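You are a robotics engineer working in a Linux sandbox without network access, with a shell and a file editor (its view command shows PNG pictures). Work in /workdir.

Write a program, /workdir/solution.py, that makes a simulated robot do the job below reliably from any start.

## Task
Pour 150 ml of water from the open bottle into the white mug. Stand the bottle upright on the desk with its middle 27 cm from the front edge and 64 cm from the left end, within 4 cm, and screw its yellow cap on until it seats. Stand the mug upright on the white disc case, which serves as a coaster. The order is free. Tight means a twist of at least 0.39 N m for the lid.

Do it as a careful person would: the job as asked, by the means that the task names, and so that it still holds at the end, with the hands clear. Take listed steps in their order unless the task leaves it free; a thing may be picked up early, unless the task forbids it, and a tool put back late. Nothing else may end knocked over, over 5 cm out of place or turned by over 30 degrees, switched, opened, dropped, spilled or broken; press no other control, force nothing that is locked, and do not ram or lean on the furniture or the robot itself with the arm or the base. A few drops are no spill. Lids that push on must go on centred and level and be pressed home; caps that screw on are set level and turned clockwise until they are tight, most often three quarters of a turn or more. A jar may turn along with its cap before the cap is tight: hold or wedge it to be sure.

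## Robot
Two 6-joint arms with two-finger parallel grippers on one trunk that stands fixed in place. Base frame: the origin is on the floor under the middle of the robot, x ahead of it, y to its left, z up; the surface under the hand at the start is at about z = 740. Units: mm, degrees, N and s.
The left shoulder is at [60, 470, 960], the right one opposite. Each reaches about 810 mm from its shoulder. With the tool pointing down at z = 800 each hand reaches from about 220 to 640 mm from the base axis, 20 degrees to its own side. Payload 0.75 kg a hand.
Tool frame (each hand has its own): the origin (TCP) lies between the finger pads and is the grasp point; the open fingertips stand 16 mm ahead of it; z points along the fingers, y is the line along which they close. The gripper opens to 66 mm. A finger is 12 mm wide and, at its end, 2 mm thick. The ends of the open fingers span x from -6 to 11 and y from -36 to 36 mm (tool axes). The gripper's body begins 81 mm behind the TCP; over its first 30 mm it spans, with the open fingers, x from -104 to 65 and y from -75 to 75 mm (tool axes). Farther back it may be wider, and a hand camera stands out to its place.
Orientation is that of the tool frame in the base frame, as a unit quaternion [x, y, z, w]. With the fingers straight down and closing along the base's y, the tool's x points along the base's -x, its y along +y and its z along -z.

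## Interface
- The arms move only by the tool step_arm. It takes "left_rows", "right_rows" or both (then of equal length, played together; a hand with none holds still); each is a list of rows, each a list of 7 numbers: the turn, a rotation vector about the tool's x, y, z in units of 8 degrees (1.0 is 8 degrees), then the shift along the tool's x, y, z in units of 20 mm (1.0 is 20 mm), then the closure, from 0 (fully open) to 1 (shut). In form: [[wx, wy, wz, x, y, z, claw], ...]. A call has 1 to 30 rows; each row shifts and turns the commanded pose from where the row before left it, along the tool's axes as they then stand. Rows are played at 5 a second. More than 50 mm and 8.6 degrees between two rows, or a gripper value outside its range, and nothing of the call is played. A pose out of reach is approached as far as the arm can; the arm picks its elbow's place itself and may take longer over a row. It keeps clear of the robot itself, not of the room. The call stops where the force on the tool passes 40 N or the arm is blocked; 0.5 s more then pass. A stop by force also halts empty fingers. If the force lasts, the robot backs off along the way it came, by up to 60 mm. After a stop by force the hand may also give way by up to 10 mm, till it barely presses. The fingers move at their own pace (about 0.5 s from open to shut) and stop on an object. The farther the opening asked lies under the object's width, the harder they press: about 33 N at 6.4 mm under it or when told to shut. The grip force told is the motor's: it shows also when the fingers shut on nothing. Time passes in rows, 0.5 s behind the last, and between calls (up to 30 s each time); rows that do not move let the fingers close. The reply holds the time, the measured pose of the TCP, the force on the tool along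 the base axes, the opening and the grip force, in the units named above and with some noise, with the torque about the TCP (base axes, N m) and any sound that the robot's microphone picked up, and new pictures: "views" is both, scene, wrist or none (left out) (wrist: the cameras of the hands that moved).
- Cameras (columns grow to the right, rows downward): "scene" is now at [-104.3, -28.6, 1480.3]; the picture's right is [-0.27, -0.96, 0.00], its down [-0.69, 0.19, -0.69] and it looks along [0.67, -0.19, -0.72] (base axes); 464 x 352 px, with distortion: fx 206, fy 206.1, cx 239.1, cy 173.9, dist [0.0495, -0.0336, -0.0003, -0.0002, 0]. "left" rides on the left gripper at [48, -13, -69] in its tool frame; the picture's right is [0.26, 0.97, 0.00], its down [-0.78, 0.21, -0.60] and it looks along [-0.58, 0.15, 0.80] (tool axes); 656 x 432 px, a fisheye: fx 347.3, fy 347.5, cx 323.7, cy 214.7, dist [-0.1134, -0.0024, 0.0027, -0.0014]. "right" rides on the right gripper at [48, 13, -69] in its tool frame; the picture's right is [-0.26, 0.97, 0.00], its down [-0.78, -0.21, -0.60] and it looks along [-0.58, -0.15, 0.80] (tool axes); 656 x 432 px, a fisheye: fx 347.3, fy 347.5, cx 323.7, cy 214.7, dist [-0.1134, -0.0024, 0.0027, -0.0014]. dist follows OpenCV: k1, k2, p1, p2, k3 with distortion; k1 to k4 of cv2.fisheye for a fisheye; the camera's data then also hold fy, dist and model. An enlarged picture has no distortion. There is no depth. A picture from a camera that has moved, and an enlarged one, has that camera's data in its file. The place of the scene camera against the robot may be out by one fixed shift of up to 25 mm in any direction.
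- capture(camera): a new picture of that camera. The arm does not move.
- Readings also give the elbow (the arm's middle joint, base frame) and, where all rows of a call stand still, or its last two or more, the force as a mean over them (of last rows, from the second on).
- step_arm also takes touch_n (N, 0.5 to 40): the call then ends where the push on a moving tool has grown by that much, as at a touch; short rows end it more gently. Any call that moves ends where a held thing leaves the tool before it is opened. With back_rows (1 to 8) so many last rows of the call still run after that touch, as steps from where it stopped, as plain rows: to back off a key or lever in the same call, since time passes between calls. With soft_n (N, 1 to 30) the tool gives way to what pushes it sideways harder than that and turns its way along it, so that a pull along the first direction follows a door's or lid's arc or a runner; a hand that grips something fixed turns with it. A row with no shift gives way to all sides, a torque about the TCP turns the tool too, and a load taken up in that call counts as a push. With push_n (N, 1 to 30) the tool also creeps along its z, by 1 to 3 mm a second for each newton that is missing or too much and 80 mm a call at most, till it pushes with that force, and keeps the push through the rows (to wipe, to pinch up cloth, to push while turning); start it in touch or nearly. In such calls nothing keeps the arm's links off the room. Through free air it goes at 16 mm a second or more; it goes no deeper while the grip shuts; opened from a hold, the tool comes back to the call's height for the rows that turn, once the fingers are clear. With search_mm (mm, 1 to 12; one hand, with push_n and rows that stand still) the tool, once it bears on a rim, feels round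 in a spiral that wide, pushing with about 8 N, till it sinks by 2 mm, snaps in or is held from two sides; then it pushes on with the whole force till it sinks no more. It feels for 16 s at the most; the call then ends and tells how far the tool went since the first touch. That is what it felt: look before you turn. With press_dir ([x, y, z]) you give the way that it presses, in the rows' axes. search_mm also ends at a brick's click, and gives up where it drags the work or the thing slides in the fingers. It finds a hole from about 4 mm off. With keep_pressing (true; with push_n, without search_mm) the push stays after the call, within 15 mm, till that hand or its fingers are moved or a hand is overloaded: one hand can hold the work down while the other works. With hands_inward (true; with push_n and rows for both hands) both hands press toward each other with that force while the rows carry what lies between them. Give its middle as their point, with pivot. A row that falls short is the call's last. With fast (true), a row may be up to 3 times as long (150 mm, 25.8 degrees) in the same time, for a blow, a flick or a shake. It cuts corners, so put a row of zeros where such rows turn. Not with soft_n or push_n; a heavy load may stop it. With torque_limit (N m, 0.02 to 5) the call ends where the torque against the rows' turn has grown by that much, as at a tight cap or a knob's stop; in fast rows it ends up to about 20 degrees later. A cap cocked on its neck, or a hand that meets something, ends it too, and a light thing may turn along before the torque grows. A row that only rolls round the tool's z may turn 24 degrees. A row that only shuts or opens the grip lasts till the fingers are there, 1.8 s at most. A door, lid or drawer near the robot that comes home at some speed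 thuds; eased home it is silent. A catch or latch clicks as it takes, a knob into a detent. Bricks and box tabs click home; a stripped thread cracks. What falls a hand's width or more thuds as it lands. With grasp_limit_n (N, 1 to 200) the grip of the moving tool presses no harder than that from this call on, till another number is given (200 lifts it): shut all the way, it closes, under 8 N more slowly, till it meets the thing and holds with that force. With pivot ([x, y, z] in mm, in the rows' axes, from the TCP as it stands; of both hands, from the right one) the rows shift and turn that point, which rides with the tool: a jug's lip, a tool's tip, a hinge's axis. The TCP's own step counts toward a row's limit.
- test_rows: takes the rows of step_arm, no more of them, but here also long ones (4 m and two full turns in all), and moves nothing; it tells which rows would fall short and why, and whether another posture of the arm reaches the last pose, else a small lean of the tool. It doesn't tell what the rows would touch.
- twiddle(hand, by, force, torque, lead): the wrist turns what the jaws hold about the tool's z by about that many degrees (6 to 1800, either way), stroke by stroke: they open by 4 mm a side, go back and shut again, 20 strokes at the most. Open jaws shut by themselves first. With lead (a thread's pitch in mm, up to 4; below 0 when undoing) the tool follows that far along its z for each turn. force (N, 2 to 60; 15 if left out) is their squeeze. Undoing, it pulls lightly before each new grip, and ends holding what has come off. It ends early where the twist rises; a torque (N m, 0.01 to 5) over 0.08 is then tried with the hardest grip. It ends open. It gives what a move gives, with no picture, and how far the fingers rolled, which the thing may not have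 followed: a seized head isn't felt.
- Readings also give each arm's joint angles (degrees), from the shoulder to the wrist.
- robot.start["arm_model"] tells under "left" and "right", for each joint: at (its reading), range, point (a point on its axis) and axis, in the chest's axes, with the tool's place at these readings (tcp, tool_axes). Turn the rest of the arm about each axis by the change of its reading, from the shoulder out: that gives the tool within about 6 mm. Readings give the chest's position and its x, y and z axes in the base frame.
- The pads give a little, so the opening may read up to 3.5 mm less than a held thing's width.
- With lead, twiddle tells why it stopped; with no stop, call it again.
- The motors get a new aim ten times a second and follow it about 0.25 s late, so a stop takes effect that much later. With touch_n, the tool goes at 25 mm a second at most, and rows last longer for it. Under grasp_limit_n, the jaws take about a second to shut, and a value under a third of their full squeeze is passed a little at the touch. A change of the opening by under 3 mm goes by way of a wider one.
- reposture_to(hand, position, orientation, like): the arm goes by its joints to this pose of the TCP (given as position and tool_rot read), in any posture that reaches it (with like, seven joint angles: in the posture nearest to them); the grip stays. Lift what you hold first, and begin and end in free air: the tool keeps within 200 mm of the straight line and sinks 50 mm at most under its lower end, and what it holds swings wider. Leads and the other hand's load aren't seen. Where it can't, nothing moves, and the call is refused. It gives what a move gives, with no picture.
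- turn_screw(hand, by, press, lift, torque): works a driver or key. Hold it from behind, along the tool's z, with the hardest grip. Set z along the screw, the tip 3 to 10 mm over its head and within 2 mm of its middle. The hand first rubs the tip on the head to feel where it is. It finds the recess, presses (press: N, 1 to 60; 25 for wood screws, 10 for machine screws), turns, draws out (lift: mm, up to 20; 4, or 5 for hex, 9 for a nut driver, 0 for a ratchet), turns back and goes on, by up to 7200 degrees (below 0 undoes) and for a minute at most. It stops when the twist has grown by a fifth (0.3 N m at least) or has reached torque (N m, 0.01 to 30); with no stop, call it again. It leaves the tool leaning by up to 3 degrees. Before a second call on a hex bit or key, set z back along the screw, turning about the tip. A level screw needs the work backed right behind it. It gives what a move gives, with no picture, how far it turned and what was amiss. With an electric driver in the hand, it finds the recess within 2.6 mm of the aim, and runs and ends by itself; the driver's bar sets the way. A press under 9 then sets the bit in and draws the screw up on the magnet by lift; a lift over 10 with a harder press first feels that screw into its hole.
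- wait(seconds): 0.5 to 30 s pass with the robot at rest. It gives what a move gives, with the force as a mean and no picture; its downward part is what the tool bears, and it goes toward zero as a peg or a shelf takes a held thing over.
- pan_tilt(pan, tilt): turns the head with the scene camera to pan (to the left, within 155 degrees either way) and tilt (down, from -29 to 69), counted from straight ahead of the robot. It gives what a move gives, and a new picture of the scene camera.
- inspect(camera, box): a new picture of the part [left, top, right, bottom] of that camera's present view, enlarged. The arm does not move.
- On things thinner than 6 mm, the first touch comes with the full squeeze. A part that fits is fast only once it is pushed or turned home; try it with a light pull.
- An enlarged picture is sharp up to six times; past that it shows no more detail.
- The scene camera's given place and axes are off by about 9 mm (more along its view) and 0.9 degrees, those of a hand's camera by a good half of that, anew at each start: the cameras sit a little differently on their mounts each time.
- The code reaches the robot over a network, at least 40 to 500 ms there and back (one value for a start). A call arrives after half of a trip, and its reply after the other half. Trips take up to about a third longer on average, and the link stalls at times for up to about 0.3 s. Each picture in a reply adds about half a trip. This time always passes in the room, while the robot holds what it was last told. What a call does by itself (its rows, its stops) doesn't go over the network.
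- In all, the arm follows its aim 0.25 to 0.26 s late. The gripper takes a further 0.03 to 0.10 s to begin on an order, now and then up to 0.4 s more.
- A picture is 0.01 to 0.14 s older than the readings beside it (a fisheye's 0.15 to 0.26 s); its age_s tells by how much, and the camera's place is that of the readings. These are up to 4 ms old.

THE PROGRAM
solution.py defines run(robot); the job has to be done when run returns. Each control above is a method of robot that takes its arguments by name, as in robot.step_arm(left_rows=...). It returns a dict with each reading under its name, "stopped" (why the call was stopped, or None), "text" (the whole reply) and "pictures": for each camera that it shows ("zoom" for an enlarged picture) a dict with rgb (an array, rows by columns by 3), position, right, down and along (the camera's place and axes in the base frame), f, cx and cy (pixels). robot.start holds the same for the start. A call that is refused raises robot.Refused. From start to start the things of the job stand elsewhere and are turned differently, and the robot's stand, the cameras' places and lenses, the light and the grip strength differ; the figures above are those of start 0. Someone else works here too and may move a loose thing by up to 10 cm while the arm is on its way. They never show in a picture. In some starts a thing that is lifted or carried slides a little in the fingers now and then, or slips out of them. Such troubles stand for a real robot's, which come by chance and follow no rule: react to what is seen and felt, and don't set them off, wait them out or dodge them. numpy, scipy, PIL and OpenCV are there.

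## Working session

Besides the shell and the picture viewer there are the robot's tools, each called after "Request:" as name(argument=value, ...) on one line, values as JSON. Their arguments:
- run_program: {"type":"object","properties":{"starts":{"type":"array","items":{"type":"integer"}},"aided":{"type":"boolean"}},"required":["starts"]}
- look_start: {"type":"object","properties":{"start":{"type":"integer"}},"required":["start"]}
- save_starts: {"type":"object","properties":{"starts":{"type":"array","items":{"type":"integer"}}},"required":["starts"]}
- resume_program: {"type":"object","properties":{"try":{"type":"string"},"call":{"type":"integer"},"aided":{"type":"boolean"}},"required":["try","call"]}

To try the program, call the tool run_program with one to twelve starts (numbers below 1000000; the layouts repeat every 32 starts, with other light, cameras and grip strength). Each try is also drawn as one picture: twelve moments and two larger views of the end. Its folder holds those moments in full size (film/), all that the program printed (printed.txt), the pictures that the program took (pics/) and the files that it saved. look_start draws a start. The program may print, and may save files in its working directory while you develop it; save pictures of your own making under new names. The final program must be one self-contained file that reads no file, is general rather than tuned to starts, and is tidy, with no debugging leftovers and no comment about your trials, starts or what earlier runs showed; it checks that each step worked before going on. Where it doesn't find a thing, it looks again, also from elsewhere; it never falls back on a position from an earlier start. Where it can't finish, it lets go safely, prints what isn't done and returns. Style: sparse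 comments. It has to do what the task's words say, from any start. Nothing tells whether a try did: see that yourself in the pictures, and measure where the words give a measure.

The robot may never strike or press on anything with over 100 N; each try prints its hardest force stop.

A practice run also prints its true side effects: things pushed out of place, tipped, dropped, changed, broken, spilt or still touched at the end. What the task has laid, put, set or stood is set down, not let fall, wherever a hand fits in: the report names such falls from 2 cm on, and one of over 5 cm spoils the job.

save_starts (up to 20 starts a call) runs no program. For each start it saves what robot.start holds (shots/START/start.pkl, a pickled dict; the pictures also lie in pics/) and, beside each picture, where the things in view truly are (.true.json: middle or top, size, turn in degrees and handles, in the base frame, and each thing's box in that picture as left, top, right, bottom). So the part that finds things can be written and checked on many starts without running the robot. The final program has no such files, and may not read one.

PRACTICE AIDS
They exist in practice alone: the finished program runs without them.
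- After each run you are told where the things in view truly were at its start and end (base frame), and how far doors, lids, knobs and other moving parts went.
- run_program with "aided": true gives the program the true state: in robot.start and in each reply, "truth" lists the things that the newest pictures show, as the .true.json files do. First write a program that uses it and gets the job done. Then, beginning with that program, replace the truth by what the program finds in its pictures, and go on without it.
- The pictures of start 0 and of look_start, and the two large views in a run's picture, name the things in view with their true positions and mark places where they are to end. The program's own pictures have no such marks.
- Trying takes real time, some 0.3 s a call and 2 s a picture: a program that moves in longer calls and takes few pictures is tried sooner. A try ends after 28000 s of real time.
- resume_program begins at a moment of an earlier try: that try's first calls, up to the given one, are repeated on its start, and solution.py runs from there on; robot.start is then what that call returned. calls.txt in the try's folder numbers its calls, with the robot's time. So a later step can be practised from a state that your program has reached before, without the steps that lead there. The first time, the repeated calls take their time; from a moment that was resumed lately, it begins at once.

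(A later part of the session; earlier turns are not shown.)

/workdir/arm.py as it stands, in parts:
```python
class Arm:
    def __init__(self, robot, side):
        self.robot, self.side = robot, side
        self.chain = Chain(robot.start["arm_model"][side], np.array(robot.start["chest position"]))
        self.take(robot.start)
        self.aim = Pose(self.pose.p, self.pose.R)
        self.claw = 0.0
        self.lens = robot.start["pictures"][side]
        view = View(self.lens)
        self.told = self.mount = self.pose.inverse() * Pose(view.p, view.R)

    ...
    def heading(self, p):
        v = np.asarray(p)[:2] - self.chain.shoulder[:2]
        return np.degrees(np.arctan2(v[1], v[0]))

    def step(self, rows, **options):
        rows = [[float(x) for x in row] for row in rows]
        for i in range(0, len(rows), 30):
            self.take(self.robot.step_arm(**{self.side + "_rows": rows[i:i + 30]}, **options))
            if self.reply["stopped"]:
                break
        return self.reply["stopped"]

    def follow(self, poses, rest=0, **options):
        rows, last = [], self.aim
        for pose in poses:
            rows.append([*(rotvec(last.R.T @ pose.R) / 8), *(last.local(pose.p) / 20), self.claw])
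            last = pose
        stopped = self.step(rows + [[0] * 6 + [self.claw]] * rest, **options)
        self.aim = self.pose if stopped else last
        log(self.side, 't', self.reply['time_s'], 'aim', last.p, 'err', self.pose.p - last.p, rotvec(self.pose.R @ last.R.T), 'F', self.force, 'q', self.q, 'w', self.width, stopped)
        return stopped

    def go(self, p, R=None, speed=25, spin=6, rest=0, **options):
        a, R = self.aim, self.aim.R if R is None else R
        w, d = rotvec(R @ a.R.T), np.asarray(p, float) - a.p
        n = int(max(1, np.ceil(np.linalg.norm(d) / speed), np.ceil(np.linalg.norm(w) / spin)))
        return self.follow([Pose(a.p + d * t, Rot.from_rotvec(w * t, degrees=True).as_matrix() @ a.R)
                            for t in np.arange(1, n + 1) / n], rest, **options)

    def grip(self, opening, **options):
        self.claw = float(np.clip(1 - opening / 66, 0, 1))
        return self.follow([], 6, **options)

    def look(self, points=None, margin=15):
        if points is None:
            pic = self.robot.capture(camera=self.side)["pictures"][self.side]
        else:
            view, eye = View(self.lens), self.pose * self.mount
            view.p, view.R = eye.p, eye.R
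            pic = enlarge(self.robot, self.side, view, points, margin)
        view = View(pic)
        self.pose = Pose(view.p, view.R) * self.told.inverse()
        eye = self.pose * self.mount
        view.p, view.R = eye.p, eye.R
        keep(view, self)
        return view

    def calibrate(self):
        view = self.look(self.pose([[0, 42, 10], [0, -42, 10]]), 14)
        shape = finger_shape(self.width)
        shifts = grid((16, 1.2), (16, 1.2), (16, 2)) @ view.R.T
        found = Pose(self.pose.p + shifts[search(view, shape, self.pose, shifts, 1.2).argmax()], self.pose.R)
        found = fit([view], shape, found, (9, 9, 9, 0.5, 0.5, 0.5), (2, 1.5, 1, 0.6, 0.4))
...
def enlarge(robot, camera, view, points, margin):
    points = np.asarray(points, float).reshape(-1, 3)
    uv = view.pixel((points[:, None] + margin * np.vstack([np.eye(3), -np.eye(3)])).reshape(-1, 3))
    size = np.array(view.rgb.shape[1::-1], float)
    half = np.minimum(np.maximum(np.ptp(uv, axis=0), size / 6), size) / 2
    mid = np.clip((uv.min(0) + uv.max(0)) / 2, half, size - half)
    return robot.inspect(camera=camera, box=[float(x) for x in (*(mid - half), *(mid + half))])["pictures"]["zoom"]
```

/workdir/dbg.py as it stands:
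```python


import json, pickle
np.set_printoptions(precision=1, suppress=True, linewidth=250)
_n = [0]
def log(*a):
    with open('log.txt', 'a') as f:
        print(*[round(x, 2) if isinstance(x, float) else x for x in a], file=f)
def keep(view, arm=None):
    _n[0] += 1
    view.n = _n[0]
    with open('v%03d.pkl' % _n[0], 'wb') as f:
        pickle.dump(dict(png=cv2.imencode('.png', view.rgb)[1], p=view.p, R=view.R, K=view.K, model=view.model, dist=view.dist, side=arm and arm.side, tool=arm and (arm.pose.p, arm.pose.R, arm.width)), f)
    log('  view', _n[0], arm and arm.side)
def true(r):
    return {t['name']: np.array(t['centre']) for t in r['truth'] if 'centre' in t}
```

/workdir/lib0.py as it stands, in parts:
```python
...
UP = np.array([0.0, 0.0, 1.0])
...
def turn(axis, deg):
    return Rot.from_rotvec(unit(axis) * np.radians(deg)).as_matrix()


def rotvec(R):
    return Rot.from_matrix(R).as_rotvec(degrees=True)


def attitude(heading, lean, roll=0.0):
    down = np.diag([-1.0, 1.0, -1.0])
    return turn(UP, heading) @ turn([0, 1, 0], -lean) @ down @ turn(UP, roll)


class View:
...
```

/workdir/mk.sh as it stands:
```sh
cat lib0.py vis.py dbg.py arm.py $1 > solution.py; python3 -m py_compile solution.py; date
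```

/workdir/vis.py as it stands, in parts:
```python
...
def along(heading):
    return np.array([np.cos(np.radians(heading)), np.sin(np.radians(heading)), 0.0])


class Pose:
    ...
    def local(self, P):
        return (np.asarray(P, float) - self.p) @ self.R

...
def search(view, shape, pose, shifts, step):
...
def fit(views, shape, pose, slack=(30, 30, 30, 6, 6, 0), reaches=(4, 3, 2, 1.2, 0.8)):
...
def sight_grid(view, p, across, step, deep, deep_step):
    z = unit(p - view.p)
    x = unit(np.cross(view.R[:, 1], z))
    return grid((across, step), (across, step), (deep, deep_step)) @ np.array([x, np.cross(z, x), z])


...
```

View /workdir/pics/m.png

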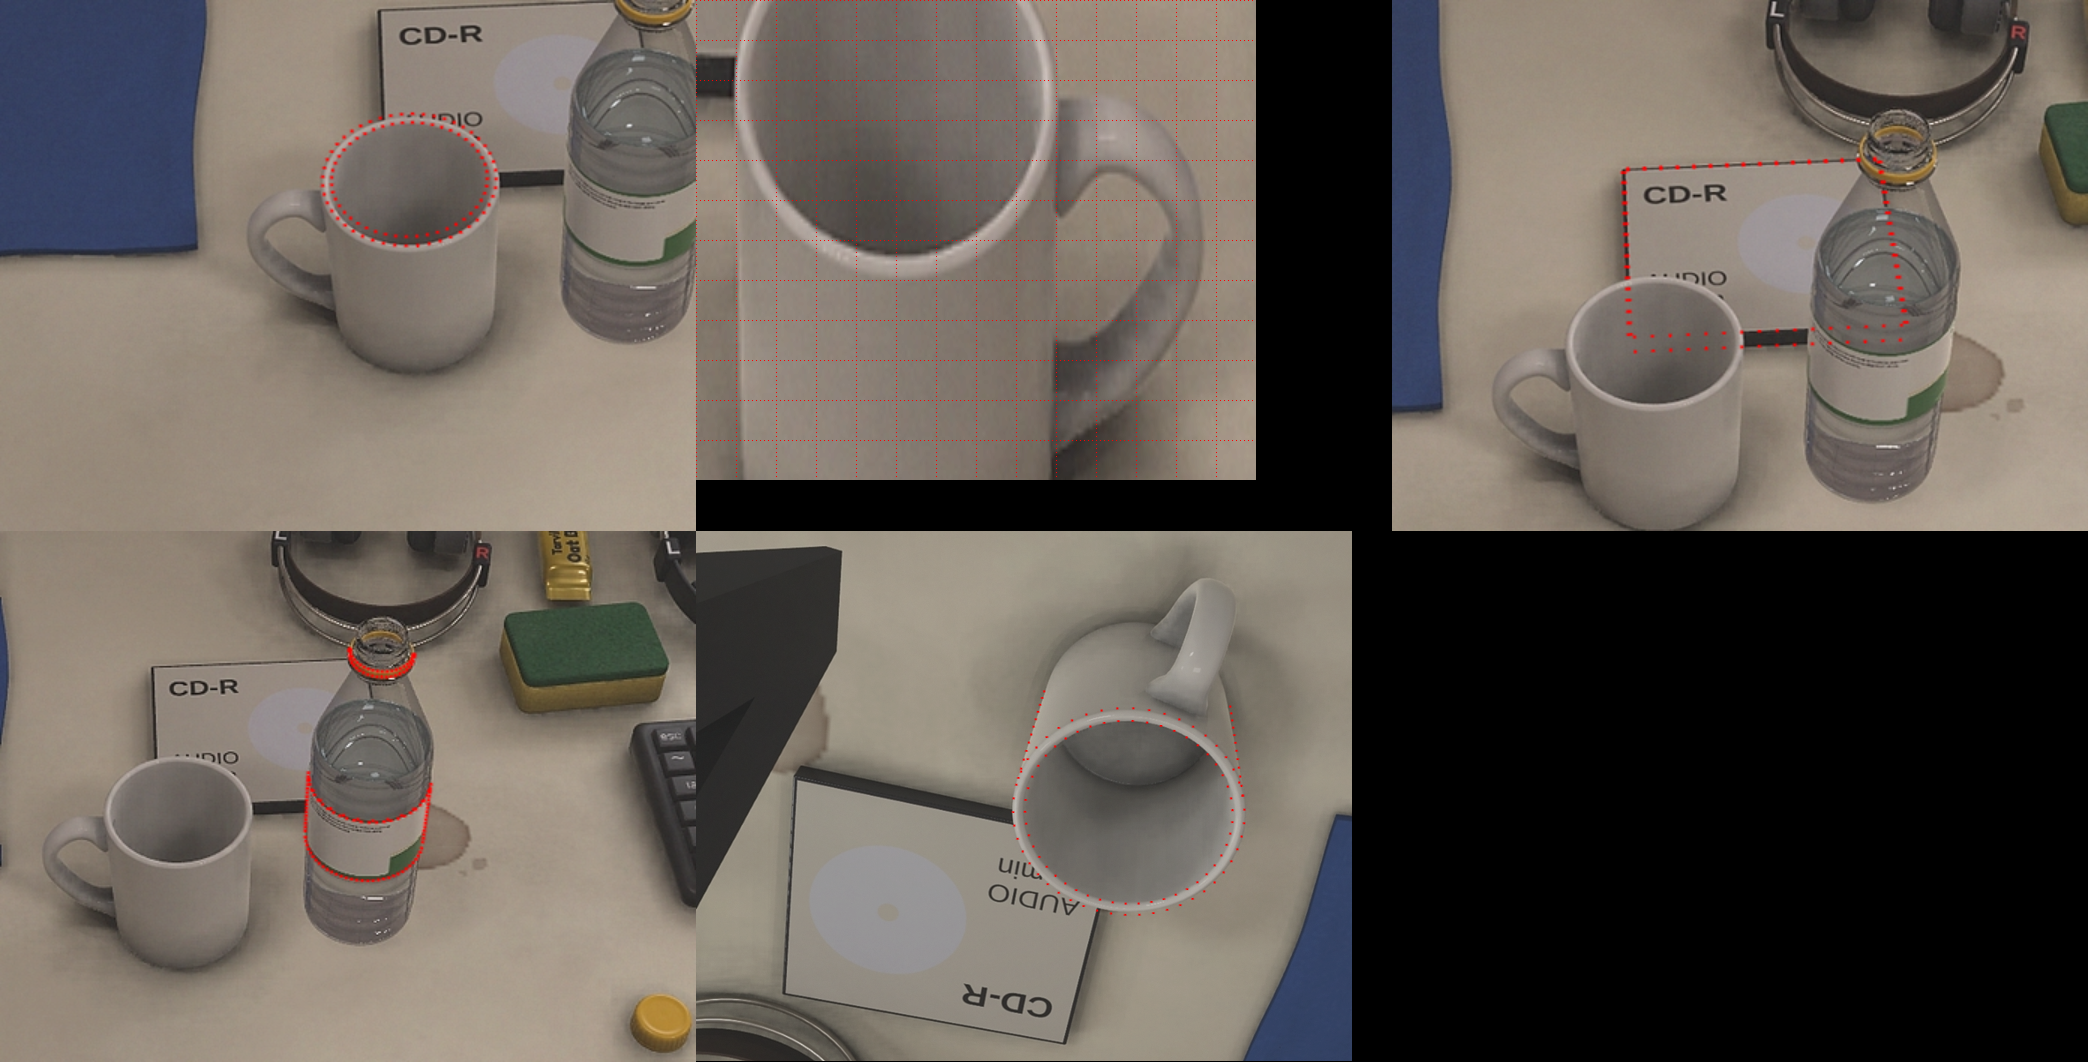

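```bash
cd /workdir; python3 - <<'E'
s=open('arm.py').read()
a=s.index("    def follow(");b=s.index("    def grip(")
s=s[:a]+'''    def follow(self, poses, rest=0, **options):
        rows, last = [], self.aim
        for pose in poses:
            rows.append([*(rotvec(last.R.T @ pose.R) / 8), *(last.local(pose.p) / 20), self.claw])
            last = pose
        stopped = self.step(rows + [[0] * 6 + [self.claw]] * rest, **options)
        self.aim = last
        if stopped:
            self.aim = self.goal = self.pose
        log(self.side, 't', self.reply['time_s'], 'goal', self.goal.p, 'err', self.pose.p - self.goal.p, rotvec(self.pose.R @ self.goal.R.T), 'F', self.force, 'q', self.q[[0,1,3,4,5,6]].round(), 'w', self.width, stopped or '')
        return stopped

    def through(self, poses, speed=25, spin=6, rest=0, exact=None, **options):
        far = np.linalg.norm(poses[-1].p - self.goal.p) > 100
        shift, twist = (np.zeros(3), np.eye(3)) if far else (self.aim.p - self.goal.p, self.aim.R @ self.goal.R.T)
        self.goal = poses[-1]
        steps, a = [], self.aim
        for b in (Pose(b.p + shift, twist @ b.R) for b in poses):
            w, d = rotvec(b.R @ a.R.T), b.p - a.p
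            n = int(max(1, np.ceil(np.linalg.norm(d) / speed), np.ceil(np.linalg.norm(w) / spin)))
            steps += [Pose(a.p + d * t, spun(w * t) @ a.R) for t in np.arange(1, n + 1) / n]
            a = b
        stopped = self.follow(steps, rest or (2 if exact else 0), **options)
        return stopped or (self.trim(exact) if exact else None)

    def go(self, p, R=None, **options):
        return self.through([Pose(p, self.goal.R if R is None else R)], **options)

    def trim(self, tolerance):
        for _ in range(7):
            d, w = self.goal.p - self.pose.p, rotvec(self.goal.R @ self.pose.R.T)
            if np.linalg.norm(d) < tolerance and np.linalg.norm(w) < 0.6 * tolerance:
                break
            aim = Pose(self.aim.p + np.clip(0.8 * d, -8, 8), spun(np.clip(0.6 * w, -2, 2)) @ self.aim.R)
            if np.linalg.norm(aim.p - self.goal.p) > 30:
                break
            stopped = self.follow([aim], 2)
            if stopped:
                return stopped

'''+s[b:]
s=s.replace("self.aim = Pose(self.pose.p, self.pose.R)","self.aim = self.goal = self.pose")
open('arm.py','w').write(s)
s=open('lib0.py').read()
s=s.replace("def rotvec(","def spun(w):\n    return Rot.from_rotvec(w, degrees=True).as_matrix()\n\n\ndef rotvec(")
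open('lib0.py','w').write(s)
E
cat > e_common.py <<'E'
def see_bottle(arm,guess,wide):
    v=arm.look(guess([[0,0,60],[0,0,205]]),35+wide)
    pose=guess
    if wide:
        S=sight_grid(v,guess([0,0,90]),wide,2,wide*.6,10); sc=search(v,label_shape,pose,S,2)
        pose=fit([v],label_shape,Pose(pose.p+S[sc.argmax()],pose.R))
    pose=fit([v],bottle_shape,pose,reaches=(5,4,3,2,1.2,.8))
    log('bottle',pose.p,pose.up*57.3,pose.score,'in tool',arm.pose.local(pose([0,0,pose.local(arm.pose.p)[2]])),pose.local(arm.pose.p)[2])
    return pose
def upright(up): return Rot.align_vectors([up],[UP])[0].as_matrix()
def scene_look(robot,P,margin):
    v=View(robot.capture(camera='scene')['pictures']['scene']) if not hasattr(scene_look,'v') else scene_look.v
    scene_look.v=v
    z=View(enlarge(robot,'scene',v,P,margin)); keep(z); return z
def grasp_bottle(A,B,h,lean=80,zg=95):
    A.go(B.p-100*along(h)+290*UP,attitude(h,0))
    A.go(B.p-100*along(h)+250*UP,attitude(h,lean))
    A.go(B.p-95*along(h)+115*UP,rest=6)
    B=see_bottle(A,B,40)
    def at(back,z):
        tilt=upright(B.up)
        R=tilt@attitude(h,lean)
        return B.p+tilt@(z*UP-back*along(h))-2.5*R[:,0],R
    A.go(*at(60,110),speed=10,exact=2); B=see_bottle(A,B,6)
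    A.go(*at(60,165),speed=10); A.go(*at(0,165),speed=6,exact=1.5)
    A.go(*at(0,135),speed=4,exact=1.5); B=see_bottle(A,B,0)
    A.go(*at(0,zg),speed=4,exact=1)
    A.grip(0,grasp_limit_n=8); A.grip(0,grasp_limit_n=200)
    B=see_bottle(A,B,0)
    return B
def move_mug(robot,L,M,yaw,C,lean):
    h=L.heading(M)
    L.go(M-85*along(h)+200*UP,attitude(h,5),rest=6)
    v=L.look([M,M+95*UP],85); p=Pose(M);S=sight_grid(v,M+95*UP,40,2,20,10);p.p+=S[search(v,rim_shape,p,S,2).argmax()]
    p=fit([v],mug_shape,p); log('mug',p.p,p.up*57.3,p.score)
    s=1 if along(yaw)@along(h+90)<0 else -1
    h=L.heading(M+s*35*along(h+90)); t=upright(p.up); R=t@attitude(h,lean)
    depth=20; run=depth/np.tan(np.radians(90-lean-15)); sag=35-np.sqrt(35**2-(run/2+4)**2)
    tip=p.p+t@((95-depth)*UP+s*(37-sag/2)*along(h+90)+(run/2-3)*along(h))
    g=tip-R@[7.5,0,16]
    L.claw=1-44/66
    L.go(g+45*UP,R,exact=2); L.go(g,speed=6,exact=2); L.look()
    L.grip(0,grasp_limit_n=200); scene_look(robot,[M+50*UP],90); log(true(L.reply))
    L.go(g+28*UP,speed=6,exact=2); scene_look(robot,[M+50*UP],90); L.look()
    log([t for t in robot.wait(seconds=1)['truth'] if t['name']=='mug'])
    dh=turn(UP,L.heading(C)-L.heading(M)); g2=p.p+[*(C-M)[:2],10]+dh@(g-p.p)
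    L.go(g2+18*UP,dh@R,speed=10,exact=2); scene_look(robot,[C+50*UP],90)
    log([t for t in robot.wait(seconds=1)['truth'] if t['name']=='mug'])
    L.go(g2-12*UP,speed=2,touch_n=6); log(L.reply['text']); scene_look(robot,[C+50*UP],90)
    log([t for t in robot.wait(seconds=1)['truth'] if t['name']=='mug'])
    L.grip(44); L.go(L.goal.p+50*UP-10*along(h),speed=6); L.go(L.goal.p-150*along(h)+100*UP)
E
cat > e.py <<'E'
def run(robot):
    A=Arm(robot,'right'); L=Arm(robot,'left')
    T=true(robot.start); B=Pose(T['water bottle']-106*UP)
    yaw=[t for t in robot.start['truth'] if t['name']=='mug'][0]['yaw']
    M=T['mug']-19*along(yaw); M[2]=740; C=T['sealed white disc case']+5*UP; G=C+[-150,-120,-10]
    for a,s in ((L,1),(A,-1)):
        a.go([*a.aim.p[:2],1080]); a.go([300,s*400,1080],attitude(-s*45,0)); a.go([280,s*400,840],attitude(-s*80,0),rest=6)
        a.calibrate(); a.go([280,s*400,1000],attitude(-s*45,0))
    robot.pan_tilt(pan=0,tilt=48)
    h=A.heading(B.p)
    Br=grasp_bottle(A,B,h)
    g=A.pose.p.copy()
    A.go(g+15*UP,speed=5,exact=2); log(true(A.reply),A.width); scene_look(robot,[B.p+100*UP],130); see_bottle(A,Br,0)
    log([t for t in robot.wait(seconds=1)['truth'] if t['name']=='water bottle'])
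    dh=turn(UP,A.heading(G)-h)
    A.go(g+G-B.p+15*UP,dh@A.goal.R,speed=10,exact=2)
    A.go(A.goal.p-30*UP,speed=2,touch_n=6); log(A.reply['text']); scene_look(robot,[G+100*UP],130)
    log([t for t in robot.wait(seconds=1)['truth'] if t['name']=='water bottle'])
    dist=np.linalg.norm((C-L.chain.shoulder)[:2])
    move_mug(robot,L,M,yaw,C,np.interp(dist,[640,672,708,742],[20,30,40,52]))
    scene_look(robot,[C+50*UP],70)
    log([t for t in robot.wait(seconds=1)['truth'] if t['name']=='mug'])
E
cat e_common.py e.py > e_.py; sh mk.sh e_.py
```

```text
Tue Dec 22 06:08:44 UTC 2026
```

Request:
run_program(starts=[2,1], aided=true)

```text
start 2: the program ran to its end; ended at 149 s after 77 calls; force stops 0; side effects: water bottle is still touched; picture: runs/009_start2/film.png
truly, at the start (base frame, mm): water bottle middle [468.0, -143.0, 846.0], turned 125.0 degrees; mug middle [366.0, 63.0, 787.0], turned 162.0 degrees; left desk end top [465.0, -105.0, 740.0], turned -90.0 degrees; sealed white disc case middle [540.0, 0.0, 745.0], turned -90.0 degrees; lid middle [310.0, -200.0, 746.0], turned -90.0 degrees
truly, at the end (base frame, mm): water bottle middle [386.0, -123.0, 851.0], turned 133.0 degrees; mug middle [536.0, 11.0, 798.0], turned 171.0 degrees; sealed white disc case middle [542.0, 1.0, 745.0], turned -90.0 degrees; lid middle [310.0, -200.0, 746.0], turned -90.0 degrees; sponge middle [588.0, -210.0, 756.0]; microfibre cloth middle [601.0, 329.0, 743.0], its own corners [[424.0, 487.0, 743.0], [445.0, 164.0, 744.0], [767.0, 178.0, 743.0], [747.0, 500.0, 745.0]], 100% lying open; keyboard middle [465.0, -450.0, 753.0], turned -88.0 degrees; grey headphones middle [699.0, -91.0, 783.0], turned -102.0 degrees; snack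 bar middle [715.0, -222.0, 750.0], turned -6.0 degrees; black headphones middle [684.0, -350.0, 783.0], turned -90.0 degrees; pencil middle [833.0, 86.0, 829.0], turned -29.0 degrees; pen middle [836.0, 55.0, 815.0], turned 29.0 degrees

start 1: the program ran to its end; ended at 120 s after 78 calls; force stops 0; side effects: water bottle is still touched; picture: runs/009_start1/film.png
truly, at the start (base frame, mm): water bottle middle [455.0, -94.0, 846.0], turned -3.0 degrees; mug middle [452.0, 26.0, 787.0], turned 88.0 degrees; left desk end top [515.0, -155.0, 740.0], turned -90.0 degrees; sealed white disc case middle [590.0, -50.0, 745.0], turned -90.0 degrees; lid middle [360.0, -250.0, 746.0], turned -90.0 degrees; sponge middle [638.0, -260.0, 756.0]
truly, at the end (base frame, mm): water bottle middle [442.0, -170.0, 847.0], turned -9.0 degrees; mug middle [499.0, 3.0, 793.0], turned 76.0 degrees; left desk end top [515.0, -155.0, 740.0], turned -90.0 degrees; sealed white disc case middle [592.0, -51.0, 745.0], turned -91.0 degrees; lid middle [360.0, -250.0, 746.0], turned -90.0 degrees; sponge middle [638.0, -260.0, 756.0]; grey headphones middle [749.0, -141.0, 783.0], turned -102.0 degrees; snack bar middle [765.0, -272.0, 750.0], turned -6.0 degrees; keyboard middle [515.0, -500.0, 753.0], turned -88.0 degrees; black headphones middle [734.0, -400.0, 783.0], turned -90.0 degrees; microfibre cloth middle [651.0, 279.0, 743.0], its own corners [[474.0, 437.0, 743.0], [495.0, 114.0, 744.0], [817.0, 128.0, 743.0], [797.0, 450.0, 745.0]], 100% lying open
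```

```bash
cd /workdir && cat lib0.py && cat vis.py
```

```text
import numpy as np
import cv2
from scipy.spatial.transform import Rotation as Rot

UP = np.array([0.0, 0.0, 1.0])


def unit(v):
    v = np.asarray(v, float)
    return v / np.linalg.norm(v, axis=-1, keepdims=True)


def turn(axis, deg):
    return Rot.from_rotvec(unit(axis) * np.radians(deg)).as_matrix()


def spun(w):
    return Rot.from_rotvec(w, degrees=True).as_matrix()


def rotvec(R):
    return Rot.from_matrix(R).as_rotvec(degrees=True)


def attitude(heading, lean, roll=0.0):
    down = np.diag([-1.0, 1.0, -1.0])
    return turn(UP, heading) @ turn([0, 1, 0], -lean) @ down @ turn(UP, roll)


class View:
    def __init__(self, pic):
        self.rgb = pic.get("rgb")
        self.p = np.array(pic["position"], float)
        self.R = Rot.from_matrix(np.array([pic["right"], pic["down"], pic["along"]], float).T).as_matrix()
        self.K = np.array([[pic["f"], 0, pic["cx"]], [0, pic.get("fy", pic["f"]), pic["cy"]], [0, 0, 1.0]])
        self.model = pic.get("model")
        self.dist = np.array(pic.get("dist", np.zeros(5)), float)
        self.cache = {}

    def blurred(self, sigma):
        sigma = round(sigma, 1)
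        if sigma not in self.cache:
            if 0 not in self.cache:
                self.cache[0] = channels(self.rgb)
            self.cache[sigma] = cv2.GaussianBlur(self.cache[0], (0, 0), sigma)
        return self.cache[sigma]

    def shows(self, uv):
        return (uv > 2).all(-1) & (uv < np.array(self.rgb.shape[1::-1]) - 3).all(-1)

    def scale(self, p):
        return np.sqrt(abs(np.linalg.det(self.pixel(p + self.across(p)) - self.pixel(p))))

    def across(self, p):
        z = unit(p - self.p)
        x = unit(np.cross(self.R[:, 1], z))
        return np.array([x, np.cross(z, x)])

    def pixel(self, P):
        P = np.asarray(P, float)
        c = (P.reshape(-1, 3) - self.p) @ self.R
        d = self.dist
        if self.model == "fisheye":
            r = np.maximum(np.hypot(c[:, 0], c[:, 1]), 1e-9)
            t = np.arctan2(r, c[:, 2])
            t2 = np.minimum(t * t, 2.2)
            xy = c[:, :2] * (t * (1 + t2 * (d[0] + t2 * (d[1] + t2 * (d[2] + t2 * d[3])))) / r)[:, None]
        else:
            xy = c[:, :2] / np.maximum(c[:, 2:], 1e-6)
            r2 = np.minimum((xy ** 2).sum(1, keepdims=True), 2.5)
            xy = xy * (1 + r2 * (d[0] + r2 * d[1]))
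        return (xy * np.diag(self.K)[:2] + self.K[:2, 2]).reshape(P.shape[:-1] + (2,))

    def ray(self, uv):
        uv = np.asarray(uv, float)
        pts = uv.reshape(-1, 1, 2)
        if self.model == "fisheye":
            xy = cv2.fisheye.undistortPoints(pts, self.K, self.dist[:4])
        else:
            xy = cv2.undistortPoints(pts, self.K, self.dist)
        return unit(np.c_[xy[:, 0], np.ones(len(xy))] @ self.R.T).reshape(uv.shape[:-1] + (3,))

    def on_level(self, uv, z):
        d = self.ray(uv)
        return self.p + d * ((z - self.p[2]) / d[..., 2:])


class Chain:
    def __init__(self, model, chest):
        self.q0 = np.array(model["at"], float)
        self.range = np.array(model["range"], float)
        self.joints = [i for i in range(7) if self.range[i, 1] > self.range[i, 0]]
        self.point = np.array(model["point"], float) + chest
        self.axis = np.array(model["axis"], float)
        self.tcp = np.array(model["tcp"], float) + chest
        self.tool = np.array(model["tool_axes"], float).T
        self.shoulder = self.point[1]

    def forward(self, q):
        R, t = np.eye(3), np.zeros(3)
        points, axes = [], []
        for i in self.joints:
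            points.append(R @ self.point[i] + t)
            axes.append(R @ self.axis[i])
            Ri = cv2.Rodrigues(unit(self.axis[i]) * np.radians(q[i] - self.q0[i]))[0]
            t = t + R @ (self.point[i] - Ri @ self.point[i])
            R = R @ Ri
        return R @ self.tcp + t, R @ self.tool, np.array(points), np.array(axes)

    def solve(self, p, R, q):
        q = np.array(q, float)
        for _ in range(60):
            pq, Rq, points, axes = self.forward(q)
            e = np.r_[(p - pq) / 200, np.radians(rotvec(R @ Rq.T))]
            if np.linalg.norm(e) < 1e-3:
                return q
            J = np.r_[np.cross(axes, pq - points).T / 200, axes.T]
            dq = np.degrees(J.T @ np.linalg.solve(J @ J.T + 1e-3 * np.eye(6), e))
            q[self.joints] += dq * min(1, 20 / np.abs(dq).max())
            q = np.clip(q, self.range[:, 0], self.range[:, 1])
        return None


LIGHT, GREEN, YELLOW, ANY = range(4)
FULL = np.array([0.12, 0.15, 0.25, 0.15])


def channels(rgb):
    c = np.log(rgb.astype(np.float32) + 10)
    light = c.mean(-1)
    bright = c[light >= np.percentile(light[::4, ::4], 60)][::7]
    r, g, b = np.moveaxis(c - np.median(bright, axis=0), -1, 0)
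    return np.dstack([light, np.maximum(g - np.maximum(r, b), 0), np.maximum(np.minimum(r, g) - b, 0), b - r])


def sample(img, uv):
    flat = np.clip(uv, -9999, 9999).astype(np.float32).reshape(-1, 2)
    n = len(flat)
    flat = np.pad(flat, ((0, -n % 1024), (0, 0))).reshape(-1, 1024, 2)
    out = cv2.remap(img, flat, None, cv2.INTER_LINEAR, borderMode=cv2.BORDER_REPLICATE)
    return out.reshape((-1,) + img.shape[2:])[:n].reshape(uv.shape[:-1] + img.shape[2:])


def line(a, b, inward, kind, n=12):
    a, b = np.asarray(a, float), np.asarray(b, float)
    P = a + (b - a) * np.linspace(0, 1, n)[:, None]
    return np.c_[P, np.tile(np.r_[unit(b - a), unit(inward), kind], (n, 1))]


def arc(r, z, mid, half, inward, kind, n=24):
    a = mid + np.radians(half) * (np.arange(n) + 0.5 - n / 2) * 2 / n
    out = np.c_[np.cos(a), np.sin(a), 0 * a]
    return np.c_[r * out + z * UP, np.cross(UP, out), inward[0] * out + inward[1] * UP, np.full(n, kind)]


def flanks(r, z0, z1, eye, kind, n=12):
    mid, half = facing(r, eye)
    outs = [along(np.degrees(mid) + s * half) for s in (1, -1)]
    return np.vstack([line(r * o + z0 * UP, r * o + z1 * UP, -o, kind, n) for o in outs])


def facing(r, eye):
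    return np.arctan2(eye[1], eye[0]), np.degrees(np.arccos(min(r / np.hypot(*eye[:2]), 0.95)))


def along(heading):
    return np.array([np.cos(np.radians(heading)), np.sin(np.radians(heading)), 0.0])


class Pose:
    def __init__(self, p, R=np.eye(3), score=0.0):
        self.p, self.R, self.score = np.array(p, float), R, score

    def __call__(self, P):
        return np.asarray(P, float) @ self.R.T + self.p

    def local(self, P):
        return (np.asarray(P, float) - self.p) @ self.R

    def __mul__(self, other):
        return Pose(self(other.p), self.R @ other.R)

    def inverse(self):
        return Pose(-self.p @ self.R, self.R.T)

    @property
    def up(self):
        return self.R[:, 2]


def outline(view, shape, pose):
    E = shape(pose.local(view.p))
    P = pose(E[:, :3])
    uv = view.pixel(P)
    t = unit(view.pixel(P + 0.1 * E[:, 3:6] @ pose.R.T) - uv + 1e-9)
    n = np.c_[t[:, 1], -t[:, 0]]
    n *= np.where(((view.pixel(P + 0.1 * E[:, 6:9] @ pose.R.T) - uv) * n).sum(1) < 0, -1, 1)[:, None]
    return P, uv, n, E[:, 9].astype(int)


def contrast(view, img, uv, n, kind, gap):
    d = sample(img, uv + gap * n) - sample(img, uv - gap * n)
    d[..., ANY] = np.abs(d[..., LIGHT]) + np.abs(d[..., ANY])
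    d = np.take_along_axis(d, np.broadcast_to(kind, d.shape[:-1])[..., None], -1)[..., 0]
    return d / FULL[kind] * view.shows(uv)


def search(view, shape, pose, shifts, step):
    P, _, n, kind = outline(view, shape, pose)
    px = max(step * view.scale(P.mean(0)), 1.4)
    img = view.blurred(0.45 * px)
    score = np.concatenate([
        np.clip(contrast(view, img, view.pixel(P + part[:, None]), n, kind, 0.6 * px), -1, 1).mean(1)
        for part in np.array_split(shifts, len(shifts) // 2000 + 1)])
    return score


def fit(views, shape, pose, slack=(30, 30, 30, 6, 6, 0), reaches=(4, 3, 2, 1.2, 0.8)):
    slack = np.maximum(np.array(slack, float), 1e-4)
    total = np.zeros(6)
    pose = Pose(pose.p, pose.R)
    for reach in reaches:
        found = [outline(v, shape, pose) for v in views]
        pivot = np.vstack([f[0] for f in found]).mean(0)
        J, e, w, tol, seen = [], [], [], [], 0
        for view, (P, uv, n, kind) in zip(views, found):
            k = view.scale(pivot)
            px = max(reach * k, 2.0)
            s = np.linspace(-px, px, 41)
            gap = max(px / 6, 1.0)
            c = contrast(view, view.blurred(0.6 * gap), uv + s[:, None, None] * n, n, kind, gap)
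            best = (np.sign(c) * np.sqrt(np.abs(c)) * (1 - 0.25 * (s[:, None] / px) ** 2 * (reach > 1.5))).argmax(0)
            G = np.stack([((view.pixel(P + 0.1 * a) - uv) * n).sum(1) * 10 / k for a in np.eye(3)], 1)
            J.append(np.c_[G, np.radians(np.cross(P - pivot, G))] @ np.kron(np.eye(2), pose.R))
            e.append(s[best] / k)
            w.append(np.clip(c[best, np.arange(len(P))], 0, 1) * (best % 40 > 0))
            tol.append(np.full(len(P), max(reach / 4, 0.6 / k)))
            seen += view.shows(uv).sum()
        J, e, w, tol = np.vstack(J), np.concatenate(e), np.concatenate(w), np.concatenate(tol)
        x = np.zeros(6)
        for widen in (4, 3, 2, 1.5, 1, 1, 1):
            W = w / (1 + ((e - J @ x) / (widen * tol)) ** 2) ** 2 / (3 * tol) ** 2
            x = np.linalg.solve(J.T * W @ J + np.diag(slack ** -2), J.T @ (W * e) - total / slack ** 2)
        total += x
        dR = Rot.from_rotvec(pose.R @ x[3:], degrees=True).as_matrix()
        score = (w * (np.abs(e - J @ x) < 2 * tol)).sum() / max(seen, 30)
        pose = Pose(pivot + dR @ (pose.p - pivot) + pose.R @ x[:3], dR @ pose.R, score)
    return pose


def grid(*spans):
    axes = [np.arange(-round(half / step), round(half / step) + 1) * step for half, step in spans]
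    return np.stack(np.meshgrid(*axes), -1).reshape(-1, len(spans)).astype(float)


def sight_grid(view, p, across, step, deep, deep_step):
    z = unit(p - view.p)
    x = unit(np.cross(view.R[:, 1], z))
    return grid((across, step), (across, step), (deep, deep_step)) @ np.array([x, np.cross(z, x), z])


def finger_shape(width):
    E = []
    for s in (1, -1):
        near, far = np.array([7.5, s * width / 2, 16]), np.array([-2.5, s * width / 2, 16])
        outer = near + [0, s * 1.55, 0]
        inner_run, outer_run = np.array([-0.352, s * 0.096, -1]), np.array([0.199, s * 0.439, -1])
        E += [line(far + inner_run, far + 20 * inner_run, [0, -s, 0], LIGHT),
              line(far + [1, 0, 0], near - [1, 0, 0], [0, -s, 0], LIGHT),
              line(outer + outer_run, outer + 20 * outer_run, [1, 0, 0.3], LIGHT)]
    return lambda eye: np.vstack(E)


LABEL_R, LABEL_LOW, LABEL_HIGH = 32.4, 63.5, 112.4
RING_R, RING_LOW, RING_HIGH = 15.6, 198.1, 201.8


def label_shape(eye):
    mid, half = facing(LABEL_R, eye)
    half -= 4
    return np.vstack([arc(LABEL_R, LABEL_LOW, mid, half, (0, 1), GREEN, 32),
                      arc(LABEL_R, LABEL_HIGH - 1.3, mid, half, (0, 1), GREEN),
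                      arc(LABEL_R, LABEL_HIGH, mid, half, (0, -1), GREEN, 12),
                      flanks(LABEL_R, LABEL_LOW + 1, LABEL_HIGH - 1, eye, ANY, 16)])


def ring_shape(eye):
    mid, half = facing(RING_R, eye)
    return np.vstack([arc(RING_R, RING_LOW, mid, half - 4, (0, 1), YELLOW, 20),
                      arc(RING_R, RING_HIGH, mid, half - 4, (0, -1), YELLOW, 20),
                      flanks(RING_R, RING_LOW + 1, RING_HIGH - 1, eye, YELLOW, 4)])


def bottle_shape(eye):
    return np.vstack([label_shape(eye), ring_shape(eye)])


MUG_R, MUG_H, MUG_WALL = 39.0, 95.0, 4.0
CASE = np.array([125.0, 142.0, 10.0])


def tube_side(C, T, radius, eye, toward, kind):
    n = unit(np.cross(T, C - eye))
    n *= np.sign((n * toward).sum(1))[:, None]
    return np.c_[C + radius * n, T, -n, np.full(len(C), kind)]


def rim_shape(eye):
    E = arc(MUG_R - MUG_WALL / 2, MUG_H - MUG_WALL / 2, 0, 180, (1, 0), LIGHT, 48)
    C, T, out = E[:, :3], E[:, 3:6], E[:, 6:9]
    return np.vstack([tube_side(C, T, MUG_WALL / 2, eye, -out, LIGHT), tube_side(C, T, MUG_WALL / 2, eye, out, ANY)])


def mug_shape(eye):
    return np.vstack([rim_shape(eye), flanks(MUG_R, 8, MUG_H - 6, eye, ANY, 12)])


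def case_shape(eye):
    E = []
    for a, b in ((0, 1), (1, 0)):
        for s in (1, -1):
            out, run = s * np.eye(3)[a], np.eye(3)[b] * (CASE[b] / 2 - 3)
            mid = out * (CASE[a] / 2 - 0.5) + CASE[2] * UP
            E.append(line(mid - out * 0.7 - run, mid - out * 0.7 + run, -out, LIGHT, 16))
            if eye @ out > CASE[a] / 2:
                mid = mid - CASE[2] * UP
            E.append(line(mid + out * 0.5 - run, mid + out * 0.5 + run, out, LIGHT, 16))
    return np.vstack(E)


CAP_R, CAP_H = 16.0, 13.0


def cap_shape(eye):
    mid, half = facing(CAP_R, eye)
    return np.vstack([arc(CAP_R - 0.7, CAP_H - 0.4, mid + np.pi, 175 - half, (-1, 0), YELLOW),
                      arc(CAP_R, 0.3, mid, half - 5, (-1, 0), YELLOW),
                      flanks(CAP_R, 1, CAP_H - 2, eye, YELLOW, 4)])
```

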